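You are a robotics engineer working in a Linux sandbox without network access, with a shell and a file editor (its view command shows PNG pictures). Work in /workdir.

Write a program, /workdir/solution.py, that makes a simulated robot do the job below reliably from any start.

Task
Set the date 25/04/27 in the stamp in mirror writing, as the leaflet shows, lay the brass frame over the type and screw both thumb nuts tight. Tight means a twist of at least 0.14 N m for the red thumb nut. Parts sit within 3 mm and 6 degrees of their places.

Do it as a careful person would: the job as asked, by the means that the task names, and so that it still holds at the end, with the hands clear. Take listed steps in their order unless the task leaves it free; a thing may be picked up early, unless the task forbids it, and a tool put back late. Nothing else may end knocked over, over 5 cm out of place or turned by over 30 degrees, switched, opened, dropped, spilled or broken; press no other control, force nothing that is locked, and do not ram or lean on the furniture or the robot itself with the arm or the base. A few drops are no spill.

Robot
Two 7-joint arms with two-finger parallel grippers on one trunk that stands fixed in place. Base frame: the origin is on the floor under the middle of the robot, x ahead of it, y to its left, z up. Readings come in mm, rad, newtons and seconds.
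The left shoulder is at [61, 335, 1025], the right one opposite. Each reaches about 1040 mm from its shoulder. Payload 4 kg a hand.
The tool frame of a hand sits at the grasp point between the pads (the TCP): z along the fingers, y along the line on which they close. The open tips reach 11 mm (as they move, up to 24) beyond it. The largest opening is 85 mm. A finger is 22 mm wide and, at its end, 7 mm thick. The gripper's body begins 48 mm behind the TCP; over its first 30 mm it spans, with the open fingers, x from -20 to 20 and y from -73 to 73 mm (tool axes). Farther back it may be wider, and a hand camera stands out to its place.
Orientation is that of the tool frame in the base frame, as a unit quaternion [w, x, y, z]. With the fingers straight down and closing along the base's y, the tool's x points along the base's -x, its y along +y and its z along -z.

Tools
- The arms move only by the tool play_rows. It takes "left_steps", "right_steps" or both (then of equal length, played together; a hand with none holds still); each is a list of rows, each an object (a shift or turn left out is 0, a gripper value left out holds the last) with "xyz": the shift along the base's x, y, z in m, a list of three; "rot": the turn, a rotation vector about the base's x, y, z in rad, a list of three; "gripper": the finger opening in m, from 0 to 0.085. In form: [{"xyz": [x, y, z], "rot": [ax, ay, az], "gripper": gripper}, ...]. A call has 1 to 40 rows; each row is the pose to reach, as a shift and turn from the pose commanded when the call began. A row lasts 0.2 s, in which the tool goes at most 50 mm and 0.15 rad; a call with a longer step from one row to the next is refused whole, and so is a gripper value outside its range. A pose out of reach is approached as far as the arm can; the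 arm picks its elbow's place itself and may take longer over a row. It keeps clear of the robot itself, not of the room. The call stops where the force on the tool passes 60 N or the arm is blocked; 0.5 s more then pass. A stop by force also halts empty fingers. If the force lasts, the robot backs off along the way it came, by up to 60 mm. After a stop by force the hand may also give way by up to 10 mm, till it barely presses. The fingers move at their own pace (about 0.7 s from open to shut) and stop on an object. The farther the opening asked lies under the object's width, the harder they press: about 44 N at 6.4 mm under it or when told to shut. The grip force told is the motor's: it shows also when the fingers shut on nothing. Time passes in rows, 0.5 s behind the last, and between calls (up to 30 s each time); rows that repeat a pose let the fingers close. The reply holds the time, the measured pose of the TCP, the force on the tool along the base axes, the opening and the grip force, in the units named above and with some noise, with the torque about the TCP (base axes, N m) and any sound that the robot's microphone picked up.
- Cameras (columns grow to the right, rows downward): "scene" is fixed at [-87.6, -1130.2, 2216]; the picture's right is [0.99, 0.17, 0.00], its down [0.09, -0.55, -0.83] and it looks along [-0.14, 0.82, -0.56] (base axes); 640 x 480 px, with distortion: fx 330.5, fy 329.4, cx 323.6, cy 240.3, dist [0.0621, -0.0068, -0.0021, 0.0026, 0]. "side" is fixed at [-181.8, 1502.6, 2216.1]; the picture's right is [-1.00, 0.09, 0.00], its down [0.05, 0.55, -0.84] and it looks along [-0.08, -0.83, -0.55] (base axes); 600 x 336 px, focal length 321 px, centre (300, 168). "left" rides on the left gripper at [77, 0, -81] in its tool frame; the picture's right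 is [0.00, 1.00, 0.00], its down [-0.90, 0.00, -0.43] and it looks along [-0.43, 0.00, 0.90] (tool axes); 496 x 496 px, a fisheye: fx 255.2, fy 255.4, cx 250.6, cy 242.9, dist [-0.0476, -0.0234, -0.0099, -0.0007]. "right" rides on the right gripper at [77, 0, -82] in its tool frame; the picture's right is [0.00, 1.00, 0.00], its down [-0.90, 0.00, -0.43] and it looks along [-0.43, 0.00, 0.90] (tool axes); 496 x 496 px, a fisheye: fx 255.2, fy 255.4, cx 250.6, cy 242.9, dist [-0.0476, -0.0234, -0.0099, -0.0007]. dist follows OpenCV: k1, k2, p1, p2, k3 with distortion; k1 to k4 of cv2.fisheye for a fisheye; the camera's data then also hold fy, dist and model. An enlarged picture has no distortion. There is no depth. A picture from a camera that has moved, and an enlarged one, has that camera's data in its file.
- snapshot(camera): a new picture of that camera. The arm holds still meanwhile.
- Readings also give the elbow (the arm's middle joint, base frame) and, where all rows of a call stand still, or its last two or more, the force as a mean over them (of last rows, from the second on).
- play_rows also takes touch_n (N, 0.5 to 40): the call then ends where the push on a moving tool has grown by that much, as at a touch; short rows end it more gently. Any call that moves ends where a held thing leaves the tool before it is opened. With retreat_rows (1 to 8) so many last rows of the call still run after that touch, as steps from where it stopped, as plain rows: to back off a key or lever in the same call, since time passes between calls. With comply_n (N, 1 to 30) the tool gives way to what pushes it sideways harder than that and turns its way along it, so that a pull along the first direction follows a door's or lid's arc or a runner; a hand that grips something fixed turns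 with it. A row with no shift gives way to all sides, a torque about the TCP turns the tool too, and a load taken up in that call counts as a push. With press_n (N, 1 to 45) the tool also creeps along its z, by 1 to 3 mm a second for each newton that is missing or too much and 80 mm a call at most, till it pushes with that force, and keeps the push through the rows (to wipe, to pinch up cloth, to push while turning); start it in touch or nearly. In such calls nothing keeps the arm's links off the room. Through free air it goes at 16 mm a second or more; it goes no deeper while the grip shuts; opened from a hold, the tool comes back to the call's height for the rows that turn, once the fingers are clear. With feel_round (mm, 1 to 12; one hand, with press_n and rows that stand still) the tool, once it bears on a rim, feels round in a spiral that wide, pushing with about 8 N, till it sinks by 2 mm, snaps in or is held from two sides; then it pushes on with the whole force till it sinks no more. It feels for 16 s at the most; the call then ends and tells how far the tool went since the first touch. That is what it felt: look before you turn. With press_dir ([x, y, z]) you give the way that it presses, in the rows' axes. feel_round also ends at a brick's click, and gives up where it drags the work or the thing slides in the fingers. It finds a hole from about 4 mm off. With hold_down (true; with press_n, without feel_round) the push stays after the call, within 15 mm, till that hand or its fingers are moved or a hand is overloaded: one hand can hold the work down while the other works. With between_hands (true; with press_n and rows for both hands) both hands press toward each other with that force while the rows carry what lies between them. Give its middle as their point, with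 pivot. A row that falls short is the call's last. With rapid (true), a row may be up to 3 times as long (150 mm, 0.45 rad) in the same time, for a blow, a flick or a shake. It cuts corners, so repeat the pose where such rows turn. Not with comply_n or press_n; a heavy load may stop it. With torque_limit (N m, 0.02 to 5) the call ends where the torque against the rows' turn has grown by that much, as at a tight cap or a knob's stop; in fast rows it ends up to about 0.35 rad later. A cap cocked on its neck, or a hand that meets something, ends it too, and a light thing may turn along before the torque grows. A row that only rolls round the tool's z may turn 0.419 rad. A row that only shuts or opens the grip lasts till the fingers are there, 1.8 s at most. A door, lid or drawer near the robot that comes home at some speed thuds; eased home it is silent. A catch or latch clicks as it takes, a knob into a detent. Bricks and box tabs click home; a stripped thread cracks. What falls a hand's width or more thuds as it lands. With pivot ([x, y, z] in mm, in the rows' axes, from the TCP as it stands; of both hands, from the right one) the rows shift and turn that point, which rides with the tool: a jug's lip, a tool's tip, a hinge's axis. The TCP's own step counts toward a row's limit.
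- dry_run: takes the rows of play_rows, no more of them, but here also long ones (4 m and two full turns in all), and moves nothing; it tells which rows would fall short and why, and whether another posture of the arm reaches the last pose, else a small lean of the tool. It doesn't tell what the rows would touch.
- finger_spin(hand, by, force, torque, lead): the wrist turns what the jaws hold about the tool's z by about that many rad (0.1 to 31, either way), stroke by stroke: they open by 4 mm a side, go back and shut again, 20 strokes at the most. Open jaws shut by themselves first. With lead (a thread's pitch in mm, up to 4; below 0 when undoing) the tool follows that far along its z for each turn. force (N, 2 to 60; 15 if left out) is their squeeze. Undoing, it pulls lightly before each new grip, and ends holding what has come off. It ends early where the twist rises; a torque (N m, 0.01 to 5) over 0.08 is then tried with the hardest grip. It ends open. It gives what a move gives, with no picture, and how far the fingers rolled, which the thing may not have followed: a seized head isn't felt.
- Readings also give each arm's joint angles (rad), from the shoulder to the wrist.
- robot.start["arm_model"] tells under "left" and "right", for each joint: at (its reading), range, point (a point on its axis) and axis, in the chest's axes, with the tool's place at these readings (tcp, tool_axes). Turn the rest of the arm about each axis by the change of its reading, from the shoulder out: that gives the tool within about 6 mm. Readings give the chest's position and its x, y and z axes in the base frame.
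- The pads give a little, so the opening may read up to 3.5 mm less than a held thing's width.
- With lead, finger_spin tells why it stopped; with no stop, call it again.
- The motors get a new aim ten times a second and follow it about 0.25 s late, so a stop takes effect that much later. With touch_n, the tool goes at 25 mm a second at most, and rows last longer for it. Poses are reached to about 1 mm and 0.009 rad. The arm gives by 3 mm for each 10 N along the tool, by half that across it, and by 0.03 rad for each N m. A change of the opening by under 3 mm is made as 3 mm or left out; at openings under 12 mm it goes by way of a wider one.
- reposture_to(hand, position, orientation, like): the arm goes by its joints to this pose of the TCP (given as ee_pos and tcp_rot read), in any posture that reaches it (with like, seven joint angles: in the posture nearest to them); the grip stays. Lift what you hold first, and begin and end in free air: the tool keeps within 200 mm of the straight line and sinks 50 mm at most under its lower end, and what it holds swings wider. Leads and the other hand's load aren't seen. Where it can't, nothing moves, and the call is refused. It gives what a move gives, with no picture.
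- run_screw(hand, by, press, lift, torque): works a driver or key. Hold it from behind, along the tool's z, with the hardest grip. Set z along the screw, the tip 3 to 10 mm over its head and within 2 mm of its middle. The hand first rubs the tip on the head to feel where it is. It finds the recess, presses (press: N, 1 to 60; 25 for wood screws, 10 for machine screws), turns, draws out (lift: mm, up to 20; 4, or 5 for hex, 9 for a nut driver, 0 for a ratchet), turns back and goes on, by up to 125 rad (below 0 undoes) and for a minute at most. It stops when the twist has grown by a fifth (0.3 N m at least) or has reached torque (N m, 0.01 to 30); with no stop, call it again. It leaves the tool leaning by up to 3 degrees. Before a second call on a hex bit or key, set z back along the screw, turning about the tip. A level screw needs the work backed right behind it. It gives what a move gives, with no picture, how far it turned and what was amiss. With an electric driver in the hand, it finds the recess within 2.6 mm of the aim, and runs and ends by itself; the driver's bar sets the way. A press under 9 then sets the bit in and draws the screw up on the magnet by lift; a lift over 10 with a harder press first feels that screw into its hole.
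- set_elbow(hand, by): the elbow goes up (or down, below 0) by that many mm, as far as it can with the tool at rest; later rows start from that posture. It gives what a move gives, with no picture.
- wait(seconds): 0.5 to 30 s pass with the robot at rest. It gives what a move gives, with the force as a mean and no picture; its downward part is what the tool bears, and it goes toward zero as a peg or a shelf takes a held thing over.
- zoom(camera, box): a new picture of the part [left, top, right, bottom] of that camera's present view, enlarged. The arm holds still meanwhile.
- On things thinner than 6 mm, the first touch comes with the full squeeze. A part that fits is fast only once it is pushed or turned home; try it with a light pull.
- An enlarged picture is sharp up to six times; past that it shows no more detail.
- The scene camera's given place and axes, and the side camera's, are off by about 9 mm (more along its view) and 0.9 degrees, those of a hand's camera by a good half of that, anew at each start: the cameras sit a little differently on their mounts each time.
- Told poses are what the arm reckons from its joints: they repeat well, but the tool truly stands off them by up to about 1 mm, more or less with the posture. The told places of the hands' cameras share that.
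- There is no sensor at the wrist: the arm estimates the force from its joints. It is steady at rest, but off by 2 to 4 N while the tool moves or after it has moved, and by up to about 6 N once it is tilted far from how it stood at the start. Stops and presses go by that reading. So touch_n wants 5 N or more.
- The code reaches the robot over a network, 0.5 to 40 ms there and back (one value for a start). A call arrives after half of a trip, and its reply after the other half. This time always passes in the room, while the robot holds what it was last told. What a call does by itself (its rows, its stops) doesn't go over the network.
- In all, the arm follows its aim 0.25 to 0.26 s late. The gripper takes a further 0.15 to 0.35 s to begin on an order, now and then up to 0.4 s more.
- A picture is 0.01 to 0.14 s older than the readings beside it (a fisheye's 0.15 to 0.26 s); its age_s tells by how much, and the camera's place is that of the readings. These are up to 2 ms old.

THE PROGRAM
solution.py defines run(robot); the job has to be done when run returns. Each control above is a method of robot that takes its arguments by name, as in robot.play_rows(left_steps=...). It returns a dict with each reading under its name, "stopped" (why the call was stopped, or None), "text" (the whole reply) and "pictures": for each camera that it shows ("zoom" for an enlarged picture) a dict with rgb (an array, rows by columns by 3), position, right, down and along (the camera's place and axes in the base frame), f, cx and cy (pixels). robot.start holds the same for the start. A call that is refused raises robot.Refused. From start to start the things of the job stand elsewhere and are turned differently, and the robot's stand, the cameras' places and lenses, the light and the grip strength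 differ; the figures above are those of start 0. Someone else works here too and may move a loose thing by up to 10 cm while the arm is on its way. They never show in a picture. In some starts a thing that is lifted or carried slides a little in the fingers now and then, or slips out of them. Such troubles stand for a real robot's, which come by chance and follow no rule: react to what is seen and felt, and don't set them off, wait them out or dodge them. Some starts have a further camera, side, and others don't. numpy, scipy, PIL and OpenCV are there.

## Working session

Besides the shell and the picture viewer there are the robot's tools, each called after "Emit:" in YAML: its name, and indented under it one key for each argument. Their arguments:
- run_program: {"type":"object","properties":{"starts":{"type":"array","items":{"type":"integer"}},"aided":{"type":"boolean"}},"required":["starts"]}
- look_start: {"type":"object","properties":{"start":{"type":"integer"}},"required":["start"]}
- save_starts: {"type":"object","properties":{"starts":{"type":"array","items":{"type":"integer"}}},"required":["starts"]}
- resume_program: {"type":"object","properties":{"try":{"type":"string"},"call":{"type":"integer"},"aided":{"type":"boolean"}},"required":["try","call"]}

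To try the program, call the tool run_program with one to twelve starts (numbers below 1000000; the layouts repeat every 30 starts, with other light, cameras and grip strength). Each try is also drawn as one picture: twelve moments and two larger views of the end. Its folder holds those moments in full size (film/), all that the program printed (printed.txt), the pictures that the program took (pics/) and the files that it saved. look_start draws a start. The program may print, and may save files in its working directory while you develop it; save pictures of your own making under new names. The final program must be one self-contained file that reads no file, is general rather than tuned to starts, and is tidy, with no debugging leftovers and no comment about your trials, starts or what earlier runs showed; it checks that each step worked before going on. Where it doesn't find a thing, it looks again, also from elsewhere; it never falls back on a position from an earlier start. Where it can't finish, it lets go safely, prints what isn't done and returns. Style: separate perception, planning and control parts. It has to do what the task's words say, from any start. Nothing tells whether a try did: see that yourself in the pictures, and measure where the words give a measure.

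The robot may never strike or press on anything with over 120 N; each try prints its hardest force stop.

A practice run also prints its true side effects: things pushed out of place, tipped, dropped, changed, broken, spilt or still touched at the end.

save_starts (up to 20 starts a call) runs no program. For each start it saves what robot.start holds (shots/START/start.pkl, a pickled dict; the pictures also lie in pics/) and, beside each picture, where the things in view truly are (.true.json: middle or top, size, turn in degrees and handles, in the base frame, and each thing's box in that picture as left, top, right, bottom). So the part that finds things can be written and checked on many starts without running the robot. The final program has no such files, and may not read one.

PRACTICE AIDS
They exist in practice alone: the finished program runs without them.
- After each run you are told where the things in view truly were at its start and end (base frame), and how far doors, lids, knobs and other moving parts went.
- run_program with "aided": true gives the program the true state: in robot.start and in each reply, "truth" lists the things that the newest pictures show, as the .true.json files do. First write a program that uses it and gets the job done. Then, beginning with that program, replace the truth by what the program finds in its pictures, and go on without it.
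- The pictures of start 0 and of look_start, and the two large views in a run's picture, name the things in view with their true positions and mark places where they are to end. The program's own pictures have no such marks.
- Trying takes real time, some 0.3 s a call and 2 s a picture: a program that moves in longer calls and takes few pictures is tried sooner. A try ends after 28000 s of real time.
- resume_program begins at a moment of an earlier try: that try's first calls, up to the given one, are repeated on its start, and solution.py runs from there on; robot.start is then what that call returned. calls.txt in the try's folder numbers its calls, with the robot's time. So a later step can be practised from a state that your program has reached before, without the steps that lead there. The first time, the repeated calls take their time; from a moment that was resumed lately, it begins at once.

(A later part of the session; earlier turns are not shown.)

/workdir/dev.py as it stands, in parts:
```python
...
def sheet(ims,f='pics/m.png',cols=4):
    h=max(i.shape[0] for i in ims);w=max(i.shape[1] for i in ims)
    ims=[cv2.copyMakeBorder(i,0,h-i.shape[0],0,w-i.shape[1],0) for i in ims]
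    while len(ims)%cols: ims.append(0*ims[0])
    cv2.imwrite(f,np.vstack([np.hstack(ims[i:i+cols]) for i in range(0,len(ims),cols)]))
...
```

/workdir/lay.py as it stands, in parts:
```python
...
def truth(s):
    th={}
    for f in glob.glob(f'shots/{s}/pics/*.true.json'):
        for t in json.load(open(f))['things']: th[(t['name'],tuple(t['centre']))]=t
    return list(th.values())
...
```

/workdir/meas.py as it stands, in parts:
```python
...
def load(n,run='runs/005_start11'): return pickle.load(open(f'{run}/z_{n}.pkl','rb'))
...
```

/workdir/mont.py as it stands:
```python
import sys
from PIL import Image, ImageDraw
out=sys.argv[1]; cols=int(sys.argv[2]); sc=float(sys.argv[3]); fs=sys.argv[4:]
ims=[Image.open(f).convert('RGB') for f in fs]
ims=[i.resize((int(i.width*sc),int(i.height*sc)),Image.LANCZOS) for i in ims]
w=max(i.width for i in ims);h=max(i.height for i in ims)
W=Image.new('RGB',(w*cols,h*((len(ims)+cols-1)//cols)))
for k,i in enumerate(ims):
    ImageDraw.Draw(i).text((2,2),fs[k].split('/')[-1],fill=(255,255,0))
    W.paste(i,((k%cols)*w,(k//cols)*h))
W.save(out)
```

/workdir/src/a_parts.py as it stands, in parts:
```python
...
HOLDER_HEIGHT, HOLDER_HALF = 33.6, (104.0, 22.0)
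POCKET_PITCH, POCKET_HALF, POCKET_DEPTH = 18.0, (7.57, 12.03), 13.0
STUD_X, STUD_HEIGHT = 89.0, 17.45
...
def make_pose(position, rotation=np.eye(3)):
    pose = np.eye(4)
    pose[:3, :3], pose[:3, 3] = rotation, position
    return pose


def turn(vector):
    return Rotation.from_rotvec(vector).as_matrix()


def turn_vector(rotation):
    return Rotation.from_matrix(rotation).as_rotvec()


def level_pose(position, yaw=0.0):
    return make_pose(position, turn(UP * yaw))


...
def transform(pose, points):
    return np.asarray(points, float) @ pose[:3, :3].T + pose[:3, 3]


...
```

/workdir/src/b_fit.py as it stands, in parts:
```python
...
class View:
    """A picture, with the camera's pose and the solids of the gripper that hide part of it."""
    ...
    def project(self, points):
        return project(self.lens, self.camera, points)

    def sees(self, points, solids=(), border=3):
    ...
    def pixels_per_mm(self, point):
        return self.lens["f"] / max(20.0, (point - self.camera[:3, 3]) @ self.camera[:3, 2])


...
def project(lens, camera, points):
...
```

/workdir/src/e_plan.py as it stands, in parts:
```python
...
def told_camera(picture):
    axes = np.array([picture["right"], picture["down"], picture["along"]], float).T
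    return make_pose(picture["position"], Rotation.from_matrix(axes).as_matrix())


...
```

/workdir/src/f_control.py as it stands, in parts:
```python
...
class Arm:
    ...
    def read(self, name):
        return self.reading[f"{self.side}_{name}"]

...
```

```bash
cd /workdir && python3 -c "
import pickle
L=pickle.load(open('runs/009_start11/log.pkl','rb'))
for i,(n,k,o) in enumerate(L):
    if n=='zoom':
        print(i,[(t['name'][:5],t['centre'][2],t['foot_top_z'],t['yaw']) for t in o['truth'] if t['name'] in('brass clamp frame','red thumb nut','two type') and t['centre'][2]>740])
print(o['truth'][0]);print(o.keys());print(L[-2][2]['text'])
"; ls runs/009_start11/pics; P=runs/009_start11/pics; python3 mont.py pics/m.png 4 1 $(ls $P/*.png | tail -4)
```

```text
26 [('two t', 760.0, [744.0, 776.0], -45.0), ('two t', 760.0, [744.0, 776.0], -46.0), ('brass', 758.0, [756.0, 761.0], -46.0), ('red t', 768.0, [762.0, 774.0], -61.0)]
29 [('two t', 760.0, [744.0, 776.0], -45.0), ('two t', 760.0, [744.0, 776.0], -46.0), ('brass', 758.0, [756.0, 761.0], -46.0), ('red t', 768.0, [762.0, 774.0], -132.0)]
32 [('two t', 760.0, [744.0, 776.0], -45.0), ('two t', 760.0, [744.0, 776.0], -46.0), ('brass', 758.0, [756.0, 761.0], -46.0), ('red t', 768.0, [762.0, 774.0], 157.0)]
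35 [('two t', 760.0, [744.0, 776.0], -45.0), ('two t', 760.0, [744.0, 776.0], -46.0), ('brass', 758.0, [756.0, 761.0], -46.0), ('red t', 768.0, [762.0, 774.0], 86.0)]
38 [('two t', 760.0, [744.0, 776.0], -45.0), ('two t', 760.0, [744.0, 776.0], -46.0), ('brass', 758.0, [756.0, 761.0], -46.0), ('red t', 767.0, [761.0, 773.0], 15.0)]
41 [('two t', 760.0, [744.0, 776.0], -46.0), ('two t', 760.0, [744.0, 776.0], -46.0), ('brass', 758.0, [756.0, 761.0], -46.0), ('red t', 767.0, [761.0, 773.0], -57.0)]
44 [('two t', 760.0, [744.0, 776.0], -45.0), ('two t', 760.0, [744.0, 776.0], -46.0), ('brass', 758.0, [756.0, 761.0], -46.0), ('red t', 767.0, [761.0, 773.0], -128.0)]
47 [('two t', 760.0, [744.0, 776.0], -45.0), ('two t', 760.0, [744.0, 776.0], -46.0), ('brass', 759.0, [756.0, 761.0], -46.0), ('red t', 767.0, [761.0, 773.0], 164.0)]
50 [('two t', 760.0, [744.0, 776.0], -46.0), ('two t', 760.0, [744.0, 776.0], -46.0), ('brass', 759.0, [755.0, 762.0], -46.0), ('red t', 767.0, [761.0, 773.0], 93.0)]
53 [('two t', 760.0, [744.0, 776.0], -46.0), ('two t', 760.0, [744.0, 776.0], -46.0), ('brass', 760.0, [755.0, 765.0], -46.0), ('red t', 766.0, [760.0, 772.0], 30.0)]
56 [('two t', 760.0, [744.0, 776.0], -46.0), ('two t', 760.0, [744.0, 776.0], -46.0), ('brass', 761.0, [754.0, 769.0], -46.0), ('red t', 766.0, [760.0, 772.0], -41.0)]
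59 [('two t', 760.0, [744.0, 776.0], -46.0), ('two t', 760.0, [744.0, 776.0], -46.0), ('brass', 761.0, [754.0, 769.0], -46.0), ('red t', 766.0, [760.0, 772.0], -73.0)]
62 [('two t', 760.0, [744.0, 776.0], -65.0), ('two t', 760.0, [744.0, 776.0], -66.0), ('brass', 761.0, [754.0, 769.0], -66.0), ('red t', 766.0, [760.0, 772.0], -109.0)]
{'name': 'date stamp holder', 'centre': [442.0, 611.0, 745.0], 'size': [208.0, 44.0, 51.0], 'yaw': -66.0, 'tilt': 0, 'foot_top_z': [720.0, 771.0]}
dict_keys(['stopped', 'text', '4.24 times; it has an f, cx and cy of its own', 'truth', 'pictures'])
time_s: 458.6
left_ee_pos: [481.7, 526.9, 790.8]
left_tcp_rot: [0.0, 0.358, 0.934, 0.002]
left_wrist_force: [-1.6, 0.1, 0.8]
left_ft_torque: [0.07, -0.21, 0.0]
left_gripper_width: 19.2
left_gripper_force: 22.4
left_joint angles: [0.283, 1.119, 1.332, 1.806, -1.164, 1.251, -1.009]
left_elbow: [429.1, 233.1, 1203.0]
right_ee_pos: [371.6, 53.1, 1048.0]
right_tcp_rot: [0.0, -0.001, 1.0, 0.0]
right_wrist_force: [-2.3, -1.0, -0.6]
right_ft_torque: [0.4, -0.47, -0.03]
right_gripper_width: 85.2
right_gripper_force: 0.1
right_joint angles: [0.908, 0.449, 0.037, 1.271, -0.016, 1.422, 2.272]
right_elbow: [177.2, -189.9, 1404.1]
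left joints allow a turn about the tool's z of: [5.934, -2.094]
chest position: [-0.1, -0.0, 1024.8]
chest axes: [[1.0, 0.0, 0.0], [0.0, 1.0, 0.0], [0.0, 0.0, 1.0]]
stopped in row 6 (left hand): the torque grew by the amount asked; the commanded pose is now the measured one
244_zoom.json
244_zoom.png
274_zoom.json
274_zoom.png
277_zoom.json
277_zoom.png
281_zoom.json
281_zoom.png
284_zoom.json
284_zoom.png
287_zoom.json
287_zoom.png
291_zoom.json
291_zoom.png
294_zoom.json
294_zoom.png
297_zoom.json
297_zoom.png
301_zoom.json
301_zoom.png
304_zoom.json
304_zoom.png
307_zoom.json
307_zoom.png
310_zoom.json
310_zoom.png
314_zoom.json
314_zoom.png
```

View /workdir/pics/m.png

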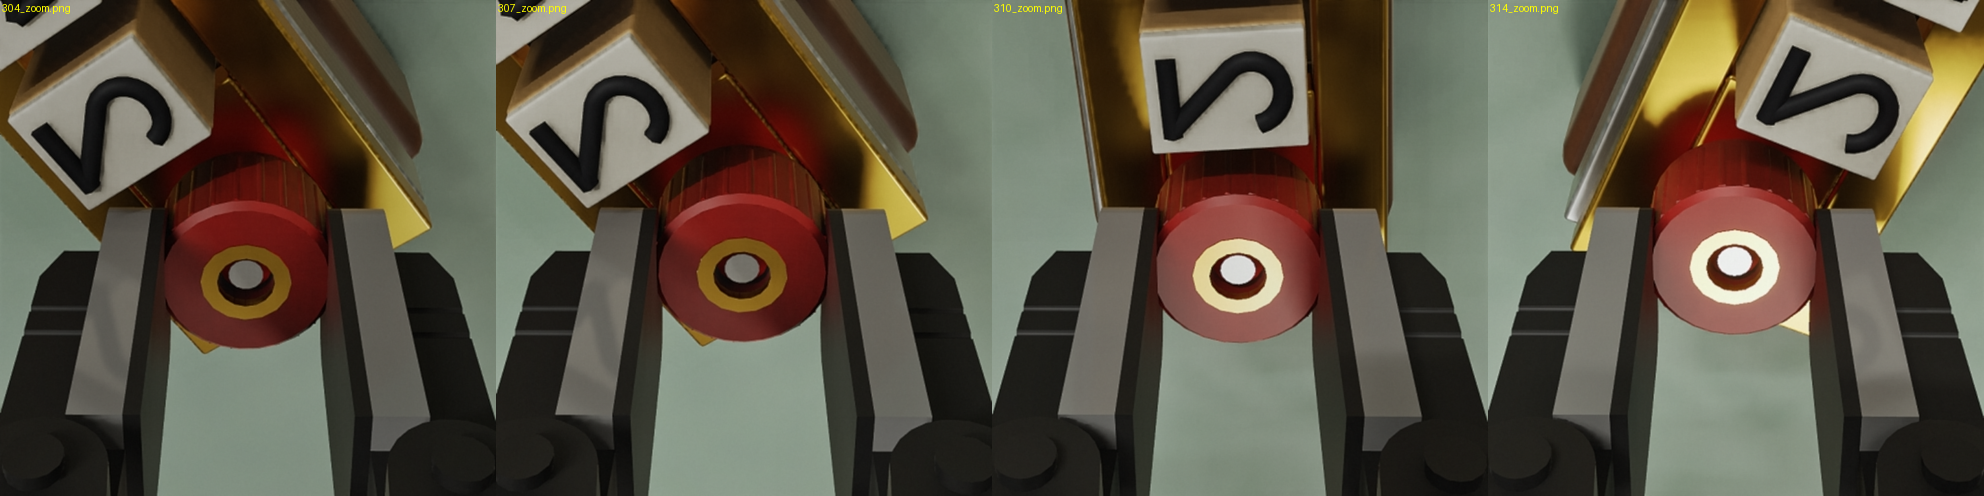

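```bash
cd /workdir && cat lay.py | head -70; cat tab.py | head -40; grep -h "g=[1-9]" runs/003_start0/printed.txt runs/004_start11/printed.txt | head -3 | cut -c1-200; ls shots/0 shots/0/pics
```

```text
import pickle,json,glob,numpy as np,cv2
from explib import fish
def truth(s):
    th={}
    for f in glob.glob(f'shots/{s}/pics/*.true.json'):
        for t in json.load(open(f))['things']: th[(t['name'],tuple(t['centre']))]=t
    return list(th.values())
if __name__=='__main__':
  ims=[]
  for s in [0,1,2,8,14,15,21,25,27,6,23,3]:
    d=pickle.load(open(f'shots/{s}/start.pkl','rb'));T=truth(s)
    c=np.mean([t['centre'] for t in T if t['name'].endswith('type')],0)
    h='left' if c[1]>0 else 'right';sh=(60,330 if c[1]>0 else -330)
    x0=1000 ;y0=650 if c[1]>0 else 100
    if s==3:y0=900;x0=800
    X,Y=np.meshgrid(x0-np.arange(330)*2.,y0-np.arange(480)*2.,indexing='ij')
    P=np.stack([X,Y,0*X+720],-1).reshape(-1,3)
    out=[]
    for k in ('left','right'):
        cam=d['pictures'][k];u=fish(cam,P).reshape(330,480,2).astype('f4')
        out.append(cv2.remap(cam['rgb'],u[...,0],u[...,1],cv2.INTER_LINEAR))
    dl=np.hypot(X-d['left_ee_pos'][0],Y-d['left_ee_pos'][1])<np.hypot(X-d['right_ee_pos'][0],Y-d['right_ee_pos'][1])
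    a,b=np.where(dl[...,None],out[0],out[1]),np.where(dl[...,None],out[1],out[0])
    im=np.ascontiguousarray(np.where((a.max(2)<45)[...,None],b,a)[...,::-1])
    px=lambda p:(int((y0-p[1])/2),int((x0-p[0])/2))
    cv2.circle(im,px(sh),360,(255,0,0),1)
    for x in range(400,1000,100): cv2.putText(im,str(x),(0,px((x,0))[1]+4),0,.35,(0,255,255));cv2.line(im,(25,px((x,0))[1]),(480,px((x,0))[1]),(90,90,90))
    for t in T:
        if 'size' in t:
            b=cv2.boxPoints(((t['centre'][0],t['centre'][1]),tuple(t['size'][:2]),t['yaw']))
            cv2.polylines(im,[np.array([px(p) for p in b])],True,(255,0,255))
    cv2.putText(im,str(s),(40,20),0,.7,(0,255,255),2);ims.append(im)
  cv2.imwrite('pics/m.png',np.vstack([np.hstack(ims[i:i+4]) for i in range(0,12,4)]))
import json,glob,pickle
for s in range(30):
    th={}
    for f in glob.glob(f'shots/{s}/pics/*.true.json'):
        for t in json.load(open(f))['things']:
            th[(t['name'],tuple(t['centre']))]=t
    d=pickle.load(open(f'shots/{s}/start.pkl','rb'))
    print('--',s,d['left_ee_pos'],d['right_ee_pos'],d['chest position'],list(d['pictures']))
    ty=[t for t in th.values() if 'type' in t['name']]
    print('  types',len(ty),set((tuple(t['size']),t['yaw']) for t in ty), ' '.join(f"{t['name'][:-5]}({t['centre'][0]:.0f},{t['centre'][1]:.0f})" for t in sorted(ty,key=lambda t:t['centre'][1])))
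    print('  ',' | '.join(f"{t['name']} {t['centre']} {t.get('size')} {t.get('yaw')}" for t in sorted(th.values(),key=lambda t:t['name']) if 'type' not in t['name']))
shots/0:
pics
start.pkl

shots/0/pics:
000_left.json
000_left.png
000_left.true.json
000_right.json
000_right.png
000_right.true.json
000_scene.json
000_scene.png
000_scene.true.json
000_side.json
000_side.png
000_side.true.json
```

```bash
cd /workdir && cat > lay2.py <<'EOF'
from dev import *
from lay import truth
def start(s): return pickle.load(open(f'shots/{s}/start.pkl','rb'))
def sview(d,side):
    w,x,y,z=d[side+'_tcp_rot'];tool=make_pose(d[side+'_ee_pos'],Rotation.from_quat([x,y,z,w]).as_matrix())
    return View(d['pictures'][side],told_camera(d['pictures'][side]),tool,85)
if __name__=='__main__':
  ims=[]
  for s in map(int,sys.argv[1:]):
    d=start(s)
    ims.append(np.hstack([d['pictures'][k]['rgb'][...,::-1] for k in('left','right')]).copy());cv2.putText(ims[-1],str(s),(10,30),0,1,(0,255,255),2)
  sheet(ims,cols=2)
EOF
python3 lay2.py 0 14 3 18 6 9 22 29; python3 -c "
from lay2 import *
for s in range(30):
    d=start(s);T=truth(s);r=[t for t in T if t['name']=='type rack']
    print(s,d['left_ee_pos'],d['right_ee_pos'],[(t['centre'][:2],t['yaw']) for t in r], [(t['name'][:5],t['centre'][:2],t['yaw']) for t in T if t['name'] in('date stamp holder','brass clamp frame','red thumb nut','date stamp leaflet')])
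" | sed 's/\.0//g'
```

```text
0 [431.6, 428.7, 1077.7] [375.1, -26.4, 1076] [] [('date ', [760, 163], 92), ('brass', [613, 49], -99), ('red t', [767, 330], -19), ('red t', [819, 0], 159)]
1 [489.7, 571.2, 988.6] [375.7, -15.7, 1080] [([641, 353], -89)] [('date ', [790, 337], -110), ('brass', [643, 62], -103), ('red t', [797, 83], 154), ('red t', [574, 60], -157)]
2 [514.6, 411, 1036.8] [456.9, -47.2, 995.8] [] [('date ', [783, 199], -73), ('brass', [685, -33], -89), ('red t', [799, 11], 54), ('red t', [591, 43], 111)]
3 [392.4, 573.4, 998.6] [375.4, 27.3, 1062.2] [([291, 560], -35)] [('date ', [506, 515], 132), ('brass', [528, 381], -52), ('red t', [596, 403], 86), ('red t', [420, 625], -178)]
4 [426, 585.5, 1080.6] [373.7, 37.1, 1040.5] [] [('date ', [634, 408], -37), ('brass', [391, 422], -55), ('red t', [515, 306], 70), ('red t', [536, 508], -148), ('date ', [565, 749], -45)]
5 [568.1, 475.3, 988.8] [455.8, -55.2, 1015.9] [([595, 282], -94)] [('date ', [761, 277], 76), ('brass', [554, 25], -90), ('red t', [693, -45], 66), ('red t', [684, 118], -39)]
6 [375.3, -25, 1056.9] [474.2, -609.8, 1075.2] [] [('date ', [739, -390], 41), ('brass', [510, -516], -167), ('red t', [392, -424], 113), ('red t', [467, -393], 87), ('date ', [819, -565], -135)]
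7 [502.6, 374.6, 1064.2] [533.1, -108, 1009.2] [([631, 278], -92)] [('date ', [737, 178], 85), ('brass', [656, -60], -89), ('red t', [572, 15], -88), ('red t', [600, 65], 149)]
8 [540.3, 351.3, 966.6] [450.7, -92.5, 1067.4] [([667, 289], -86)] [('date ', [778, 143], -84), ('brass', [610, 3], -91), ('red t', [782, 316], 41), ('red t', [712, 121], 11)]
9 [452.4, -82.6, 1080.8] [414.7, -561.5, 1080.4] [] [('date ', [643, -431], 26), ('brass', [398, -438], -120), ('red t', [517, -520], -84), ('red t', [495, -478], -34)]
10 [376.3, -7.9, 1058.6] [422.1, -540.7, 970.5] [] [('date ', [607, -482], -125), ('brass', [438, -471], -122), ('red t', [713, -381], 138), ('red t', [293, -602], 24)]
11 [435.2, 451.5, 1059.4] [371.6, 53.1, 1048] [([259, 568], -44)] [('date ', [416, 593], -46), ('brass', [479, 391], -42), ('red t', [525, 590], 131), ('red t', [556, 448], 80)]
12 [376.3, -9.3, 980.3] [511.9, -551.3, 977.7] [] [('date ', [502, -606], 27), ('brass', [416, -446], -135), ('red t', [422, -721], 15), ('red t', [692, -435], 90), ('date ', [819, -565], -135)]
13 [376.2, -9.8, 1044.6] [464.5, -613.5, 1070.7] [] [('date ', [410, -598], -168), ('brass', [408, -425], -137), ('red t', [302, -458], -24), ('red t', [566, -476], -32), ('date ', [783, -520], -134)]
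14 [470.9, 414.4, 1016.5] [375.6, -19.4, 1017.3] [([691, 395], -92)] [('date ', [863, 298], -93), ('brass', [678, 59], -98), ('red t', [784, 336], -168)]
15 [485, 245.7, 1013.5] [528.9, -123.1, 1019.8] [([682, 277], -98)] [('date ', [715, -58], -129), ('brass', [567, -26], -80), ('red t', [579, 155], -19), ('red t', [781, 168], 160)]
16 [374.1, -39.2, 1035] [484.6, -540.6, 1063.3] [] [('date ', [643, -551], -148), ('brass', [477, -541], -110), ('red t', [773, -355], -147), ('red t', [327, -573], 53)]
17 [419.5, 570, 1080.2] [373.3, 47.5, 1004.4] [] [('date ', [591, 395], -15), ('brass', [469, 356], -45), ('red t', [456, 465], 152), ('red t', [465, 531], 143), ('date ', [556, 755], -45)]
18 [434.2, 452.6, 1078.4] [374.1, 41.2, 1063.6] [([259, 580], -52)] [('date ', [371, 684], -62), ('brass', [501, 352], -40), ('red t', [539, 554], -163), ('red t', [483, 547], -8)]
19 [376.4, -7, 1037.4] [443.8, -607.5, 1070.2] [] [('date ', [642, -398], 58), ('brass', [398, -444], -131), ('red t', [321, -576], -49), ('red t', [473, -577], 8)]
20 [533.1, -106.6, 987.9] [466.8, -590, 1014.1] [([596, -248], -130)] [('date ', [660, -379], -143), ('brass', [399, -430], -128), ('red t', [368, -372], 26), ('red t', [565, -476], -8)]
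21 [485.3, 497.4, 1005.4] [375.5, -0.1, 1068.5] [([602, 344], -89)] [('date ', [758, 318], -107), ('brass', [560, 94], -86), ('red t', [698, -60], -172), ('red t', [757, 84], -165)]
22 [375.4, -29.3, 1027.9] [411, -547.3, 1005.4] [] [('date ', [696, -488], -151), ('brass', [485, -498], -143), ('red t', [514, -578], 87), ('red t', [586, -598], 3)]
23 [454, -73, 1080.1] [500.4, -561.6, 1045] [] [('date ', [708, -401], -153), ('brass', [398, -495], -129), ('red t', [563, -589], 152), ('red t', [476, -371], -12)]
24 [372.9, -51.5, 971.5] [446.8, -605.4, 1037.3] [] [('date ', [631, -533], -141), ('brass', [455, -555], -123), ('red t', [575, -316], 51), ('red t', [505, -672], -147)]
25 [478.5, 457.6, 1047.9] [376.3, -11.9, 1024.3] [([601, 342], -86)] [('date ', [746, 318], -62), ('brass', [601, 47], -108), ('red t', [734, 25], -10), ('red t', [723, 91], -156)]
26 [471.2, 524.1, 1006.4] [376, 7.9, 1003.8] [([586, 332], -91)] [('date ', [720, 211], 95), ('brass', [611, 88], -85), ('red t', [687, -34], 80), ('red t', [754, -35], 27)]
27 [478.7, 355.5, 1010.9] [451.4, -87.9, 1035.1] [([649, 382], -85)] [('date ', [702, 29], -123), ('brass', [571, 88], -96), ('red t', [758, 267], -97), ('red t', [541, 408], -129)]
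28 [455, -67.7, 1079.7] [462.3, -608.7, 982.5] [] [('date ', [509, -540], -153), ('brass', [390, -423], -118), ('red t', [523, -410], 50), ('red t', [622, -414], -28), ('date ', [789, -526], -136)]
29 [373.4, -45.6, 996.9] [506.4, -557.4, 1035.6] [] [('date ', [600, -436], -136), ('brass', [391, -537], -125), ('red t', [757, -302], -43), ('red t', [441, -597], -132), ('date ', [784, -520], -133)]
```

View /workdir/pics/m.png

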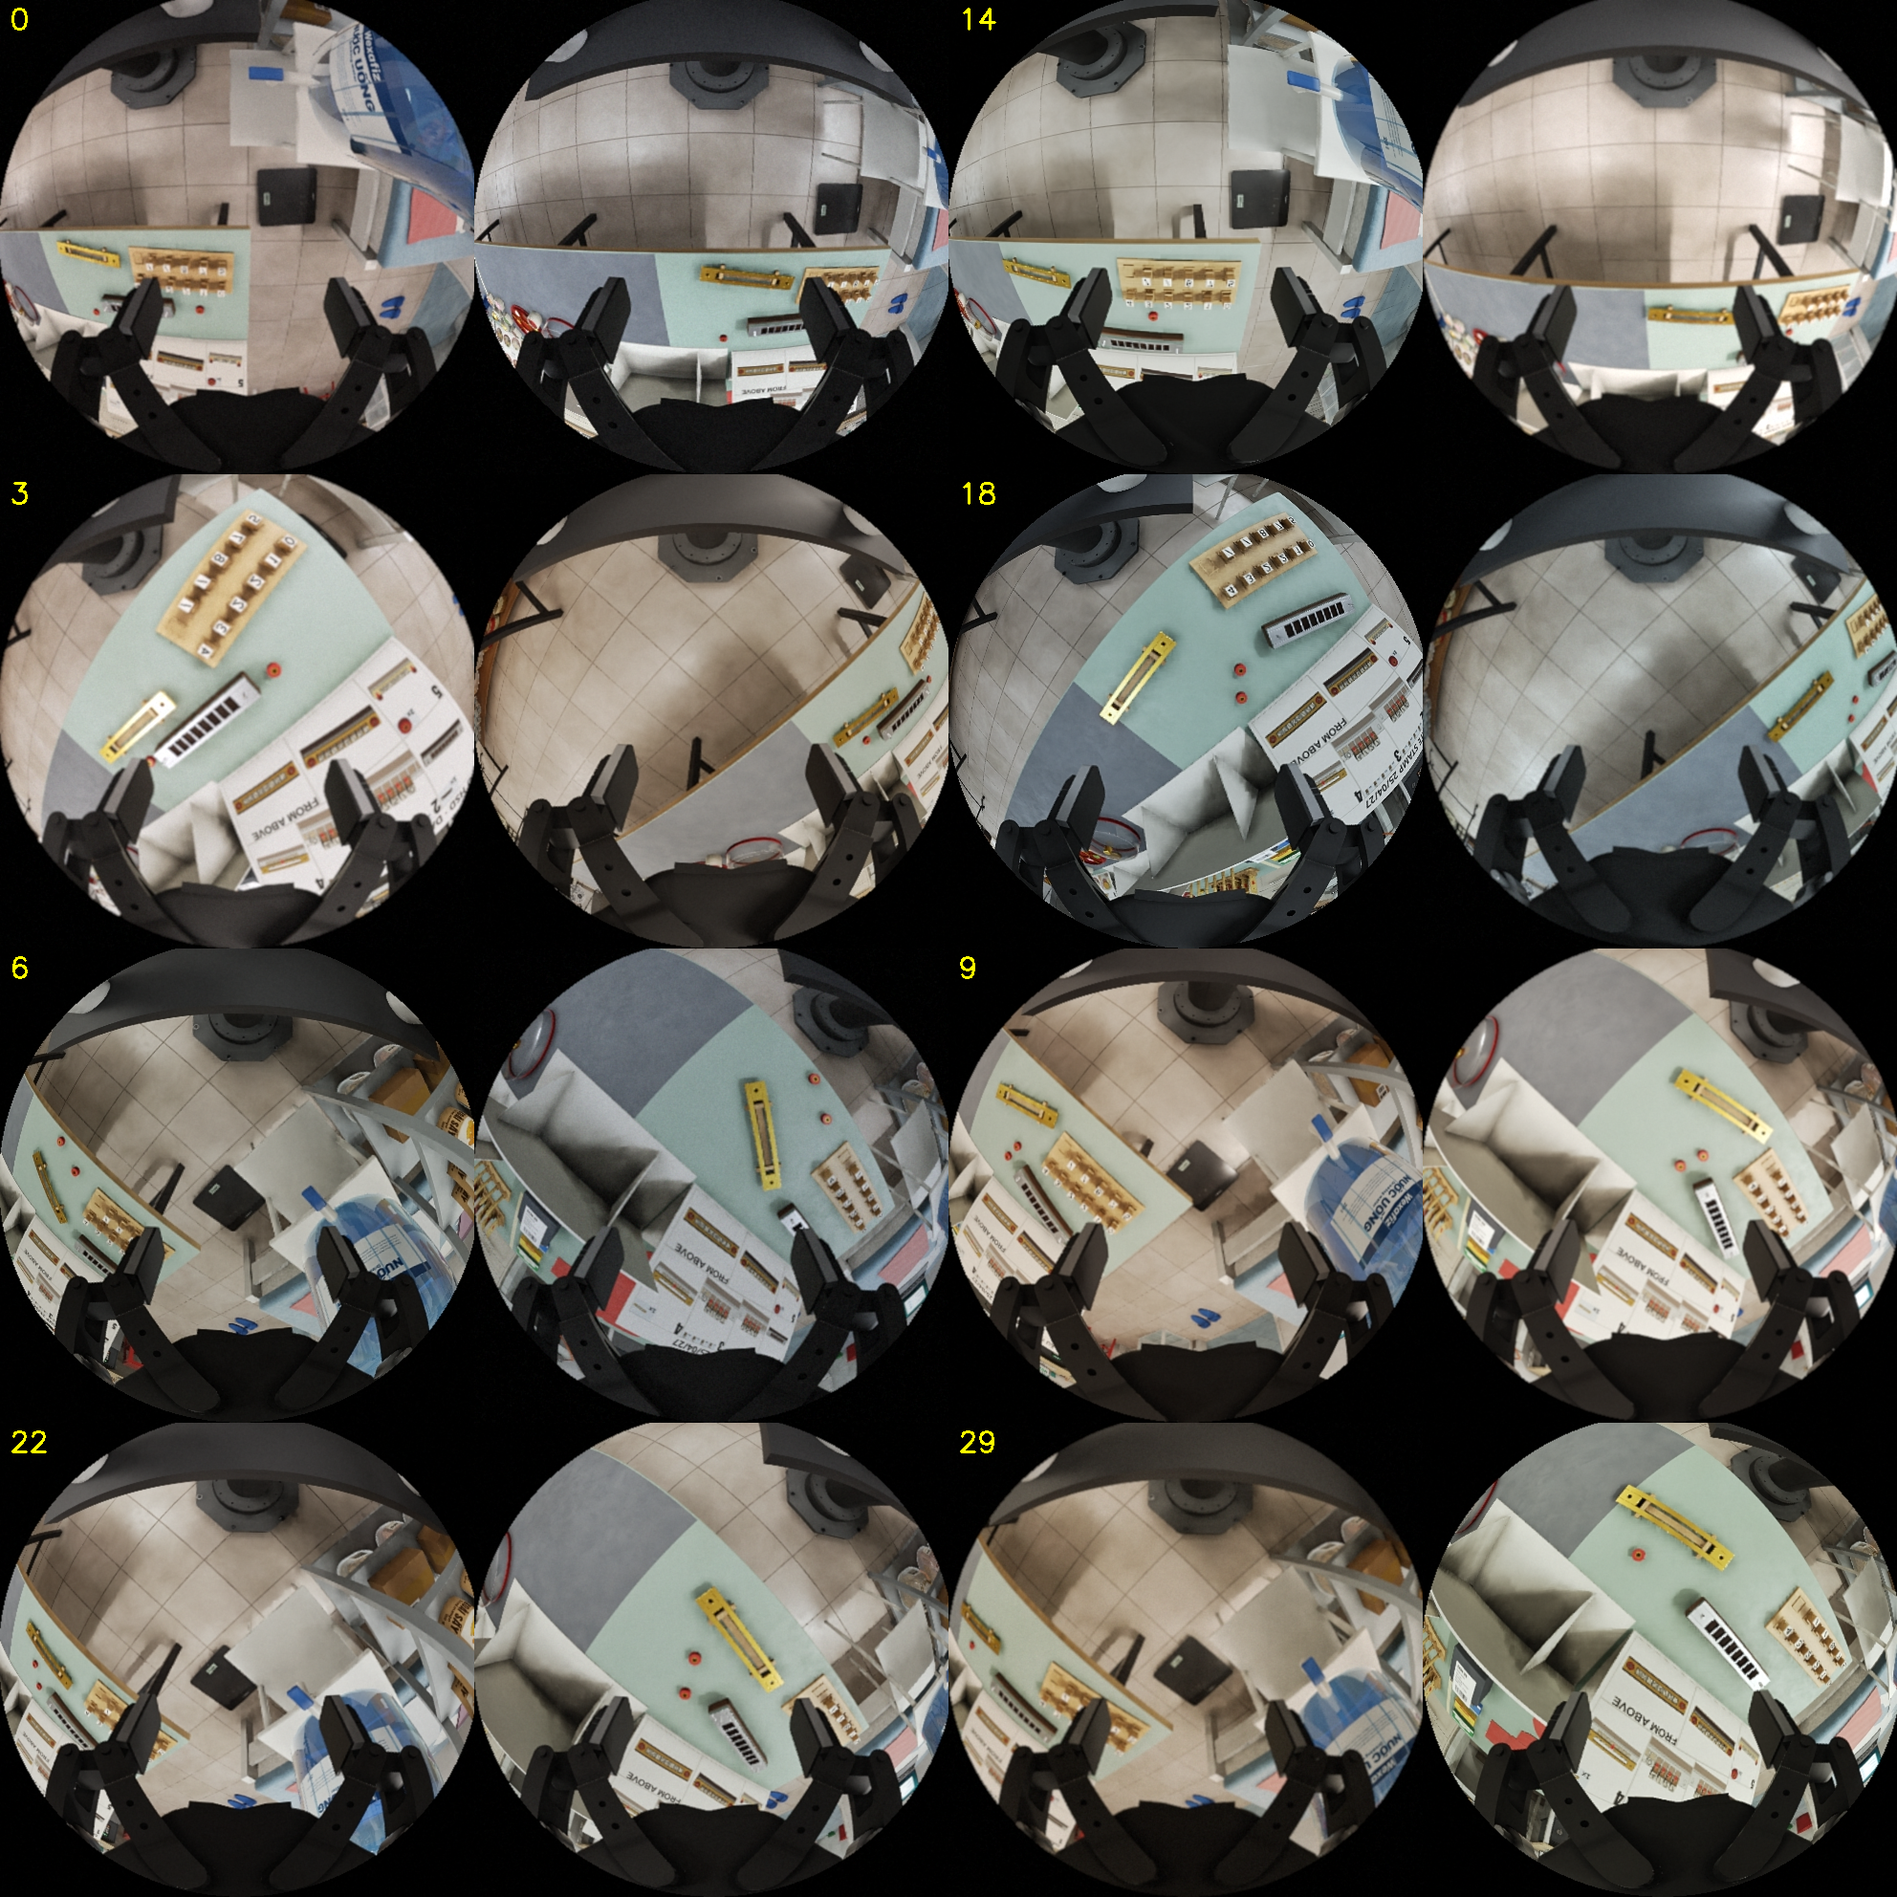

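```bash
cd /workdir && cat > t2.py <<'EOF'
from dev import *
L=pickle.load(open('runs/006_start11/log.pkl','rb'))
def tool(r):
    w,x,y,z=r['left_tcp_rot'];return make_pose(r['left_ee_pos'],Rotation.from_quat([x,y,z,w]).as_matrix())
aim=tool(L[0][2]);prev=np.zeros(3)
for i,(n,k,o) in enumerate(L[1:75],1):
    if n!='play_rows':continue
    r=k['left_steps'][-1];new=make_pose(aim[:3,3]+1000*np.array(r['xyz']),turn(r['rot'])@aim[:3,:3]);m=tool(o)
    d=new[:3,3]-aim[:3,3]
    if o['stopped']:
        s=(m[:3,3]-aim[:3,3])@d/(d@d);new[:3,3]=aim[:3,3]+s*d
    aim=new
    print(i,'move',d,'err',m[:3,3]-aim[:3,3],'rot',1000*turn_vector(m[:3,:3]@aim[:3,:3].T),'F',o['left_wrist_force'],'S' if o['stopped'] else '')
M=L[0][2]['arm_model']['left'];print(M)
EOF
python3 t2.py
```

```text
1 move [ -19.2  141.5 -225.8] err [-0.3 -0.3 -0.2] rot [ 2.62  1.06 -2.73] F [-0.4, -1.3, 0.9] 
5 move [-152.5    10.04  -42.24] err [-0.2  -0.24 -0.16] rot [-0.77 -1.81 -1.74] F [-1.2, -1.9, -0.3] 
7 move [ -0.01   0.36 -21.89] err [-0.49 -0.09 -0.47] rot [-0.03  0.05  0.14] F [-0.9, 0.2, 0.8] 
8 move [0. 0. 0.] err [-0.49 -0.09 -0.47] rot [-0.03  0.05  0.14] F [-0.9, 0.2, 0.9] 
9 move [194.3  -53.41  32.45] err [ 0.31  0.02 -0.31] rot [-3.46 -2.84  1.76] F [-1.9, -0.9, 0.3] 
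11 move [-0.54  0.04 -3.02] err [ 0.15  0.68 -0.09] rot [-3.17 -4.    2.82] F [-2.7, -0.6, -1.1] 
12 move [ 0.16 -0.66 -2.22] err [-0.31 -0.56 -0.07] rot [-2.11 -3.32  3.89] F [-1.4, -1.7, 0.5] 
13 move [ 0.46  1.24 -0.02] err [0.23 0.21 0.06] rot [-1.84 -4.46  4.95] F [-2.4, 0.0, 0.8] 
14 move [-0.54 -0.76 -0.12] err [-0.23  0.07  0.38] rot [-0.81 -3.75 -2.91] F [-2.2, -1.8, 0.4] 
15 move [ 0.46  0.14 -0.32] err [ 0.32 -0.66 -0.4 ] rot [ 0.28 -3.07 -1.85] F [-1.0, -0.6, 0.5] 
16 move [-0.54  0.74  0.78] err [ 0.86  0.1  -0.27] rot [ 0.56 -4.23 -0.78] F [-2.1, 0.0, 1.0] 
17 move [  0.     0.   -18.12] err [ 0.66 -0.4   0.  ] rot [ 1.34 -2.38 -0.78] F [-2.0, -0.2, -0.4] S
18 move [0. 0. 0.] err [ 0.66 -0.4   0.  ] rot [ 1.34 -2.38 -0.78] F [-2.1, 0.0, -0.5] 
19 move [ 0.  0. 35.] err [-0.04 -0.4   0.  ] rot [ 1.34 -2.38 -0.78] F [-0.3, -1.5, 0.1] 
21 move [-287.     66.44  -28.84] err [ 0.36 -0.24  0.54] rot [-1.55  1.01 -1.63] F [-1.5, -0.8, 0.8] 
23 move [ -0.47  -0.7  -22.24] err [ 0.13 -0.83 -0.01] rot [0.31 0.26 2.42] F [-1.4, -1.1, 0.6] 
24 move [0. 0. 0.] err [ 0.13 -0.93  0.09] rot [0.31 0.26 2.42] F [-1.4, -1.1, 0.7] 
25 move [275.69 -53.12  32.42] err [ 0.54 -0.52 -0.13] rot [-3.06 -2.62 -2.5 ] F [-1.7, 0.3, 0.4] 
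27 move [-0.01 -0.07 -2.79] err [ 0.35 -0.35 -0.35] rot [-0.53 -0.59 -0.95] F [-1.1, 0.0, 0.4] 
28 move [ 0.19 -0.17 -1.79] err [ 0.05 -0.48  0.24] rot [2.   1.45 0.6 ] F [-1.4, -0.6, 0.2] 
29 move [ 0.29  0.13 -0.59] err [ 0.16 -0.21 -0.17] rot [4.53 3.48 2.14] F [-1.3, -0.1, 0.6] 
30 move [-0.11 -0.27  0.41] err [ 0.27 -0.54  0.01] rot [ 0.27 -0.31 -5.24] F [-1.8, 0.7, -0.6] 
31 move [-0.11  0.33 -0.19] err [ 0.48 -0.77  0.2 ] rot [ 4.62  0.99 -3.7 ] F [-1.1, -0.9, 0.7] 
32 move [-0.21  0.23 -0.19] err [ 0.19 -0.3  -0.61] rot [ 0.37 -2.82 -2.15] F [-0.5, -1.1, 1.4] 
33 move [  0.     0.   -17.19] err [0.39 0.   0.  ] rot [ 0.37 -2.82 -2.15] F [-1.7, -2.6, -0.1] S
34 move [0. 0. 0.] err [0.39 0.   0.  ] rot [ 0.37 -2.82 -2.15] F [-1.9, -2.5, -0.7] 
35 move [ 0.  0. 35.] err [-0.21 -0.2   0.  ] rot [ 0.37 -2.82 -2.15] F [-0.6, -1.0, -0.5] 
37 move [-194.1   -26.56  -28.84] err [-0.02 -0.63 -0.26] rot [-4.37  1.29  1.44] F [-1.3, -0.7, 1.6] 
39 move [ -0.05   0.25 -21.58] err [-0.36 -0.68 -0.58] rot [-3.27 -1.28  3.56] F [-0.5, -1.1, -0.4] 
40 move [0. 0. 0.] err [ 0.14 -0.28 -0.38] rot [-1.41 -2.02 -5.36] F [-1.9, -1.5, -0.3] 
41 move [181.56  39.21  32.6 ] err [ 0.57 -0.59 -0.67] rot [0.92 3.56 2.18] F [0.5, -1.3, 1.3] 
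43 move [-0.17  0.49 -2.64] err [-0.05 -0.48 -0.34] rot [-1.01  0.26 -0.76] F [-0.6, -0.8, 0.1] 
44 move [ 0.63 -0.11 -2.34] err [ 0.12 -0.67  0.1 ] rot [-1.11 -3.82 -3.68] F [-1.6, -0.9, 1.6] 
45 move [-0.17  0.19 -0.44] err [ 0.49 -0.86  0.43] rot [ 3.77 -1.33  1.55] F [-1.8, -1.1, -0.2] 
46 move [-0.37  0.19 -0.34] err [ 0.26 -0.06 -0.63] rot [-2.14  1.38 -1.36] F [-1.4, -0.9, 1.5] 
47 move [ 0.23 -0.81  1.06] err [ 0.53 -0.05 -0.4 ] rot [-2.23 -2.69 -4.29] F [-0.6, -1.0, 0.8] 
48 move [-0.27 -0.01 -0.24] err [ 0.1  -0.94 -0.26] rot [ 4.48 -0.98  0.94] F [-0.9, -0.5, 1.6] 
49 move [  0.     0.   -15.14] err [ 0.4  -0.34  0.  ] rot [ 4.48 -0.98  0.94] F [-1.0, -0.2, 1.7] S
50 move [0. 0. 0.] err [ 0.4  -0.24  0.  ] rot [5.26 0.86 0.95] F [-0.8, -0.1, 1.3] 
51 move [ 0.  0. 35.] err [ 0.5  -0.44 -0.2 ] rot [ 4.48 -0.98  0.94] F [-1.4, 0.0, 1.3] 
53 move [-224.1    80.84  -28.64] err [ 0.5  -0.08 -0.46] rot [ 4.51 -0.84  0.09] F [-0.7, -2.2, 1.5] 
55 move [  0.1   -0.97 -21.54] err [-0.1  -0.51 -0.12] rot [ 2.65 -0.12 -1.  ] F [-0.8, -1.3, 0.4] 
56 move [0. 0. 0.] err [ 0.5   0.09 -0.02] rot [ 4.5  -0.88 -1.  ] F [-0.8, -0.6, 0.5] 
57 move [211.6  -67.25  32.64] err [ 0.2  -0.56 -0.06] rot [ 0.02 -1.25  2.06] F [-1.6, -1.0, 1.5] 
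59 move [ 0.41  0.54 -2.88] err [-0.11 -0.29 -0.47] rot [0.18 1.97 4.23] F [-1.9, -2.1, 0.9] 
60 move [ 0.31 -0.26 -1.58] err [ 0.48 -0.53 -0.09] rot [ 6.13 -1.59 -2.52] F [-1.6, -0.7, 0.5] 
61 move [-0.59  0.24 -0.38] err [ 0.37 -0.27 -0.5 ] rot [ 4.43  2.46 -0.36] F [-0.8, -0.3, 0.7] 
62 move [ 0.11 -0.26  0.42] err [ 0.45  0.1  -0.82] rot [4.59 5.69 1.83] F [-0.7, -0.4, 0.7] 
63 move [-0.09 -0.36  0.32] err [ 0.04 -0.24 -0.03] rot [ 1.14 -4.75  4.03] F [-2.7, -0.6, 0.7] 
64 move [ 0.41  0.34 -0.78] err [ 0.33 -0.07 -0.15] rot [ 1.3  -1.52 -1.97] F [-0.1, -1.2, -0.2] 
65 move [  0.     0.   -14.88] err [ 0.53 -0.27  0.  ] rot [-0.54 -0.74 -1.96] F [-2.1, -1.2, 1.3] S
66 move [0. 0. 0.] err [ 0.53 -0.27  0.  ] rot [-0.54 -0.74 -1.96] F [-2.0, -1.2, 0.7] 
67 move [ 0.  0. 35.] err [ 0.63 -0.27  0.2 ] rot [-0.54 -0.74 -1.96] F [-0.8, -0.3, -0.2] 
69 move [-76.4  -66.16 -29.94] err [-0.17 -0.71  0.04] rot [ 5.81 -1.15 -2.83] F [-1.7, -1.9, 0.2] 
71 move [  0.21   0.71 -21.55] err [-0.28 -0.02 -0.31] rot [ 4.3  -4.89  3.71] F [-0.2, 0.4, 0.8] 
72 move [0. 0. 0.] err [ 0.52 -0.82 -0.11] rot [-0.84  3.68  6.29] F [-0.7, -2.3, 1.8] 
73 move [63.48 78.62 32.61] err [ 0.74 -0.54 -0.12] rot [ 4.23 -5.01 -1.42] F [-1.9, -1.7, 1.1] 
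{'at': [0.29671, 0.24365, 0.79116, 1.60012, -0.17802, 1.37043, -2.62742], 'range': [[-3.05433, 3.05433], [-2.19911, 2.19911], [-3.05433, 3.05433], [0.03491, 2.53073], [-3.05433, 3.05433], [-2.04204, 2.04204], [-3.05433, 3.05433]], 'point': [[60.0, 330.0, -128.4], [61.6, 335.1, 0.0], [112.0, 326.4, 204.2], [163.4, 306.0, 407.2], [344.2, 401.0, 364.9], [434.6, 452.0, 343.9], [435.0, 451.6, 176.5]], 'axis': [[0.0, 0.0, -1.0], [0.2923, 0.9563, 0.0], [0.2307, -0.0705, 0.9705], [-0.4545, 0.874, 0.1716], [0.8532, 0.4826, -0.198], [-0.4927, 0.8702, -0.0021], [0.002, -0.0012, -1.0]], 'slides': [False, False, False, False, False, False, False], 'tcp': [435.3, 451.4, 34.4], 'tool_axes': [[-1.0, -0.0011, -0.002], [-0.0011, 1.0, -0.0012], [0.002, -0.0012, -1.0]]}
```

```bash
cd /workdir && python3 - <<'EOF'
import re
s=open('src/a_parts.py').read()
s=s.replace("POCKET_PITCH, POCKET_HALF, POCKET_DEPTH = 18.0, (7.57, 12.03), 13.0","POCKET_PITCH, POCKET_HALF, POCKET_DEPTH = 18.0, (7.57, 12.03), 9.5")
open('src/a_parts.py','w').write(s)
EOF
cat > src/c_find.py <<'EOF'
# ======================================================================================
# Perception: finding the mat and the parts on it
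# ======================================================================================

class TopView:
    """Pictures redrawn on a level plane. Columns run along the x of `pose`, rows against its y."""

    def __init__(self, views, pose, half, step):
        self.pose, self.step = pose, step
        self.middle = np.floor(np.array(half) / step)
        columns, rows = np.meshgrid(*(np.arange(2 * count + 1) for count in self.middle))
        points = self.place(np.stack([columns.ravel(), rows.ravel()], axis=1))
        self.rgb = np.zeros((*rows.shape, 3), np.float32)
        nearest = np.full(rows.shape, np.inf)
        for view in views:
            distance = np.where(view.sees(points), np.linalg.norm(points - view.camera[:3, 3], axis=1), np.inf)
            better = distance.reshape(rows.shape) < nearest
            nearest[better] = distance.reshape(rows.shape)[better]
            blur = max(0.3, 0.35 * step * view.pixels_per_mm(pose[:3, 3]))
            pixels = view.project(points).reshape(*rows.shape, 2).astype(np.float32)
            picture = cv2.GaussianBlur(view.rgb.astype(np.float32), (0, 0), min(blur, 3.0))
            self.rgb[better] = cv2.remap(picture, pixels, None, cv2.INTER_LINEAR)[better]
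        self.seen = np.isfinite(nearest)

    def place(self, pixels):
        flat = (np.asarray(pixels, float) - self.middle) * [self.step, -self.step]
        return transform(self.pose, np.concatenate([flat, np.zeros_like(flat[..., :1])], axis=-1))

    def pixel(self, points):
        return transform(np.linalg.inv(self.pose), points)[..., :2] / [self.step, -self.step] + self.middle


def tints(rgb):
    """How much greener than red, and than blue, each pixel is, whatever its brightness."""
    logs = np.log(rgb + 8.0)
    return logs[..., 1] - logs[..., 0], logs[..., 1] - logs[..., 2]


def disc(radius):
    return cv2.getStructuringElement(cv2.MORPH_ELLIPSE, (2 * int(radius) + 1,) * 2)


def largest_patch(mask):
    count, labels, stats, _ = cv2.connectedComponentsWithStats(mask.astype(np.uint8), connectivity=4)
    return labels == 1 + stats[1:, cv2.CC_STAT_AREA].argmax() if count > 1 else mask
EOF
cat > t3.py <<'EOF'
from lay2 import *
import time
ims=[]
for s in range(30):
    d=start(s);t=time.time()
    T=TopView([sview(d,k) for k in('left','right')],level_pose([550,0,720],-np.pi/2),(950,550),5)
    a,b=tints(cv2.GaussianBlur(T.rgb,(0,0),1));m=(a+b>.17)&(a>.03)&(b>-0.02)&(a-b<.3)&T.seen&(T.rgb[...,1]>50)
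    m=cv2.morphologyEx(m.astype('u1'),cv2.MORPH_OPEN,disc(1));p=largest_patch(m)
    print(s,p.sum()*25,np.median(T.rgb[p],0),np.median(a[p]).round(3),np.median(b[p]).round(3),a[p].std().round(3),b[p].std().round(3),round(time.time()-t,2))
    im=T.rgb[...,::-1].astype('u1').copy();im[m>0]=im[m>0]//2+np.array([100,0,0],'u1');im[p]=(0,255,0);cv2.putText(im,str(s),(10,30),0,1,(0,255,255),2);ims.append(im)
sheet(ims,cols=5)
EOF
python3 t3.py
```

```text
0 6600 [135.13 157.44 150.01] 0.134 0.052 0.029 0.05 0.16
1 111750 [158.39 171.53 152.06] 0.076 0.114 0.022 0.024 0.21
2 18775 [122.8  142.25 135.71] 0.137 0.045 0.017 0.033 0.16
3 0 [[[0. 0. 0.]
  [0. 0. 0.]
  [0. 0. 0.]
  ...
  [0. 0. 0.]
  [0. 0. 0.]
  [0. 0. 0.]]

 [[0. 0. 0.]
  [0. 0. 0.]
  [0. 0. 0.]
  ...
  [0. 0. 0.]
  [0. 0. 0.]
  [0. 0. 0.]]

 [[0. 0. 0.]
  [0. 0. 0.]
  [0. 0. 0.]
  ...
  [0. 0. 0.]
  [0. 0. 0.]
  [0. 0. 0.]]

 ...

 [[0. 0. 0.]
  [0. 0. 0.]
  [0. 0. 0.]
  ...
  [0. 0. 0.]
  [0. 0. 0.]
  [0. 0. 0.]]

 [[0. 0. 0.]
  [0. 0. 0.]
  [0. 0. 0.]
  ...
  [0. 0. 0.]
  [0. 0. 0.]
  [0. 0. 0.]]

 [[0. 0. 0.]
  [0. 0. 0.]
  [0. 0. 0.]
  ...
  [0. 0. 0.]
  [0. 0. 0.]
  [0. 0. 0.]]] 0.0 0.0 0.0 0.0 1.82
4 26150 [158.39 180.7  168.63] 0.124 0.066 0.019 0.02 0.13
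5 725 [114.87 135.98 131.9 ] 0.137 0.06 0.033 0.061 0.12
6 2875 [ 97.13 115.48 110.14] 0.136 0.066 0.033 0.072 0.15
7 14525 [167.99 178.16 154.61] 0.049 0.135 0.011 0.014 0.11
8 4025 [173.16 190.51 173.59] 0.09 0.091 0.012 0.02 0.11
9 875 [132.77 141.65 120.05] 0.053 0.147 0.007 0.01 0.15
10 3875 [138.72 153.83 138.62] 0.093 0.096 0.015 0.015 0.13
11 111200 [133.04 147.85 132.63] 0.098 0.103 0.013 0.019 0.13
12 56200 [164.27 182.27 166.92] 0.099 0.085 0.012 0.024 0.11
13 5675 [113.92 127.64 112.13] 0.093 0.116 0.011 0.017 0.13
14 1050 [137.29 155.62 143.8 ] 0.108 0.1 0.021 0.064 0.12
15 875 [129.69 150.42 142.3 ] 0.125 0.053 0.007 0.006 0.13
16 625 [144.99 165.23 153.84] 0.118 0.067 0.006 0.004 0.14
17 2050 [148.4  170.17 158.81] 0.121 0.074 0.029 0.071 0.13
18 113250 [140.16 166.85 161.99] 0.165 0.027 0.021 0.028 0.14
19 1600 [132.8  155.95 146.9 ] 0.143 0.053 0.013 0.007 0.12
20 18600 [157.84 182.27 172.38] 0.134 0.055 0.022 0.066 0.1
21 2375 [131.34 147.42 134.39] 0.097 0.093 0.018 0.034 0.13
22 2175 [124.3  138.12 123.48] 0.094 0.104 0.015 0.018 0.12
23 5750 [136.65 153.26 138.2 ] 0.099 0.089 0.011 0.013 0.16
24 79050 [161.26 182.38 168.5 ] 0.116 0.076 0.014 0.02 0.17
25 10475 [152.06 180.79 175.37] 0.166 0.028 0.04 0.076 0.16
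26 11700 [157.81 176.42 162.54] 0.105 0.079 0.014 0.033 0.17
27 4200 [151.14 181.72 173.34] 0.155 0.045 0.024 0.022 0.14
28 775 [120.1  133.9  121.01] 0.094 0.089 0.004 0.005 0.12
29 64225 [171.45 187.6  169.96] 0.087 0.097 0.009 0.027 0.12
```

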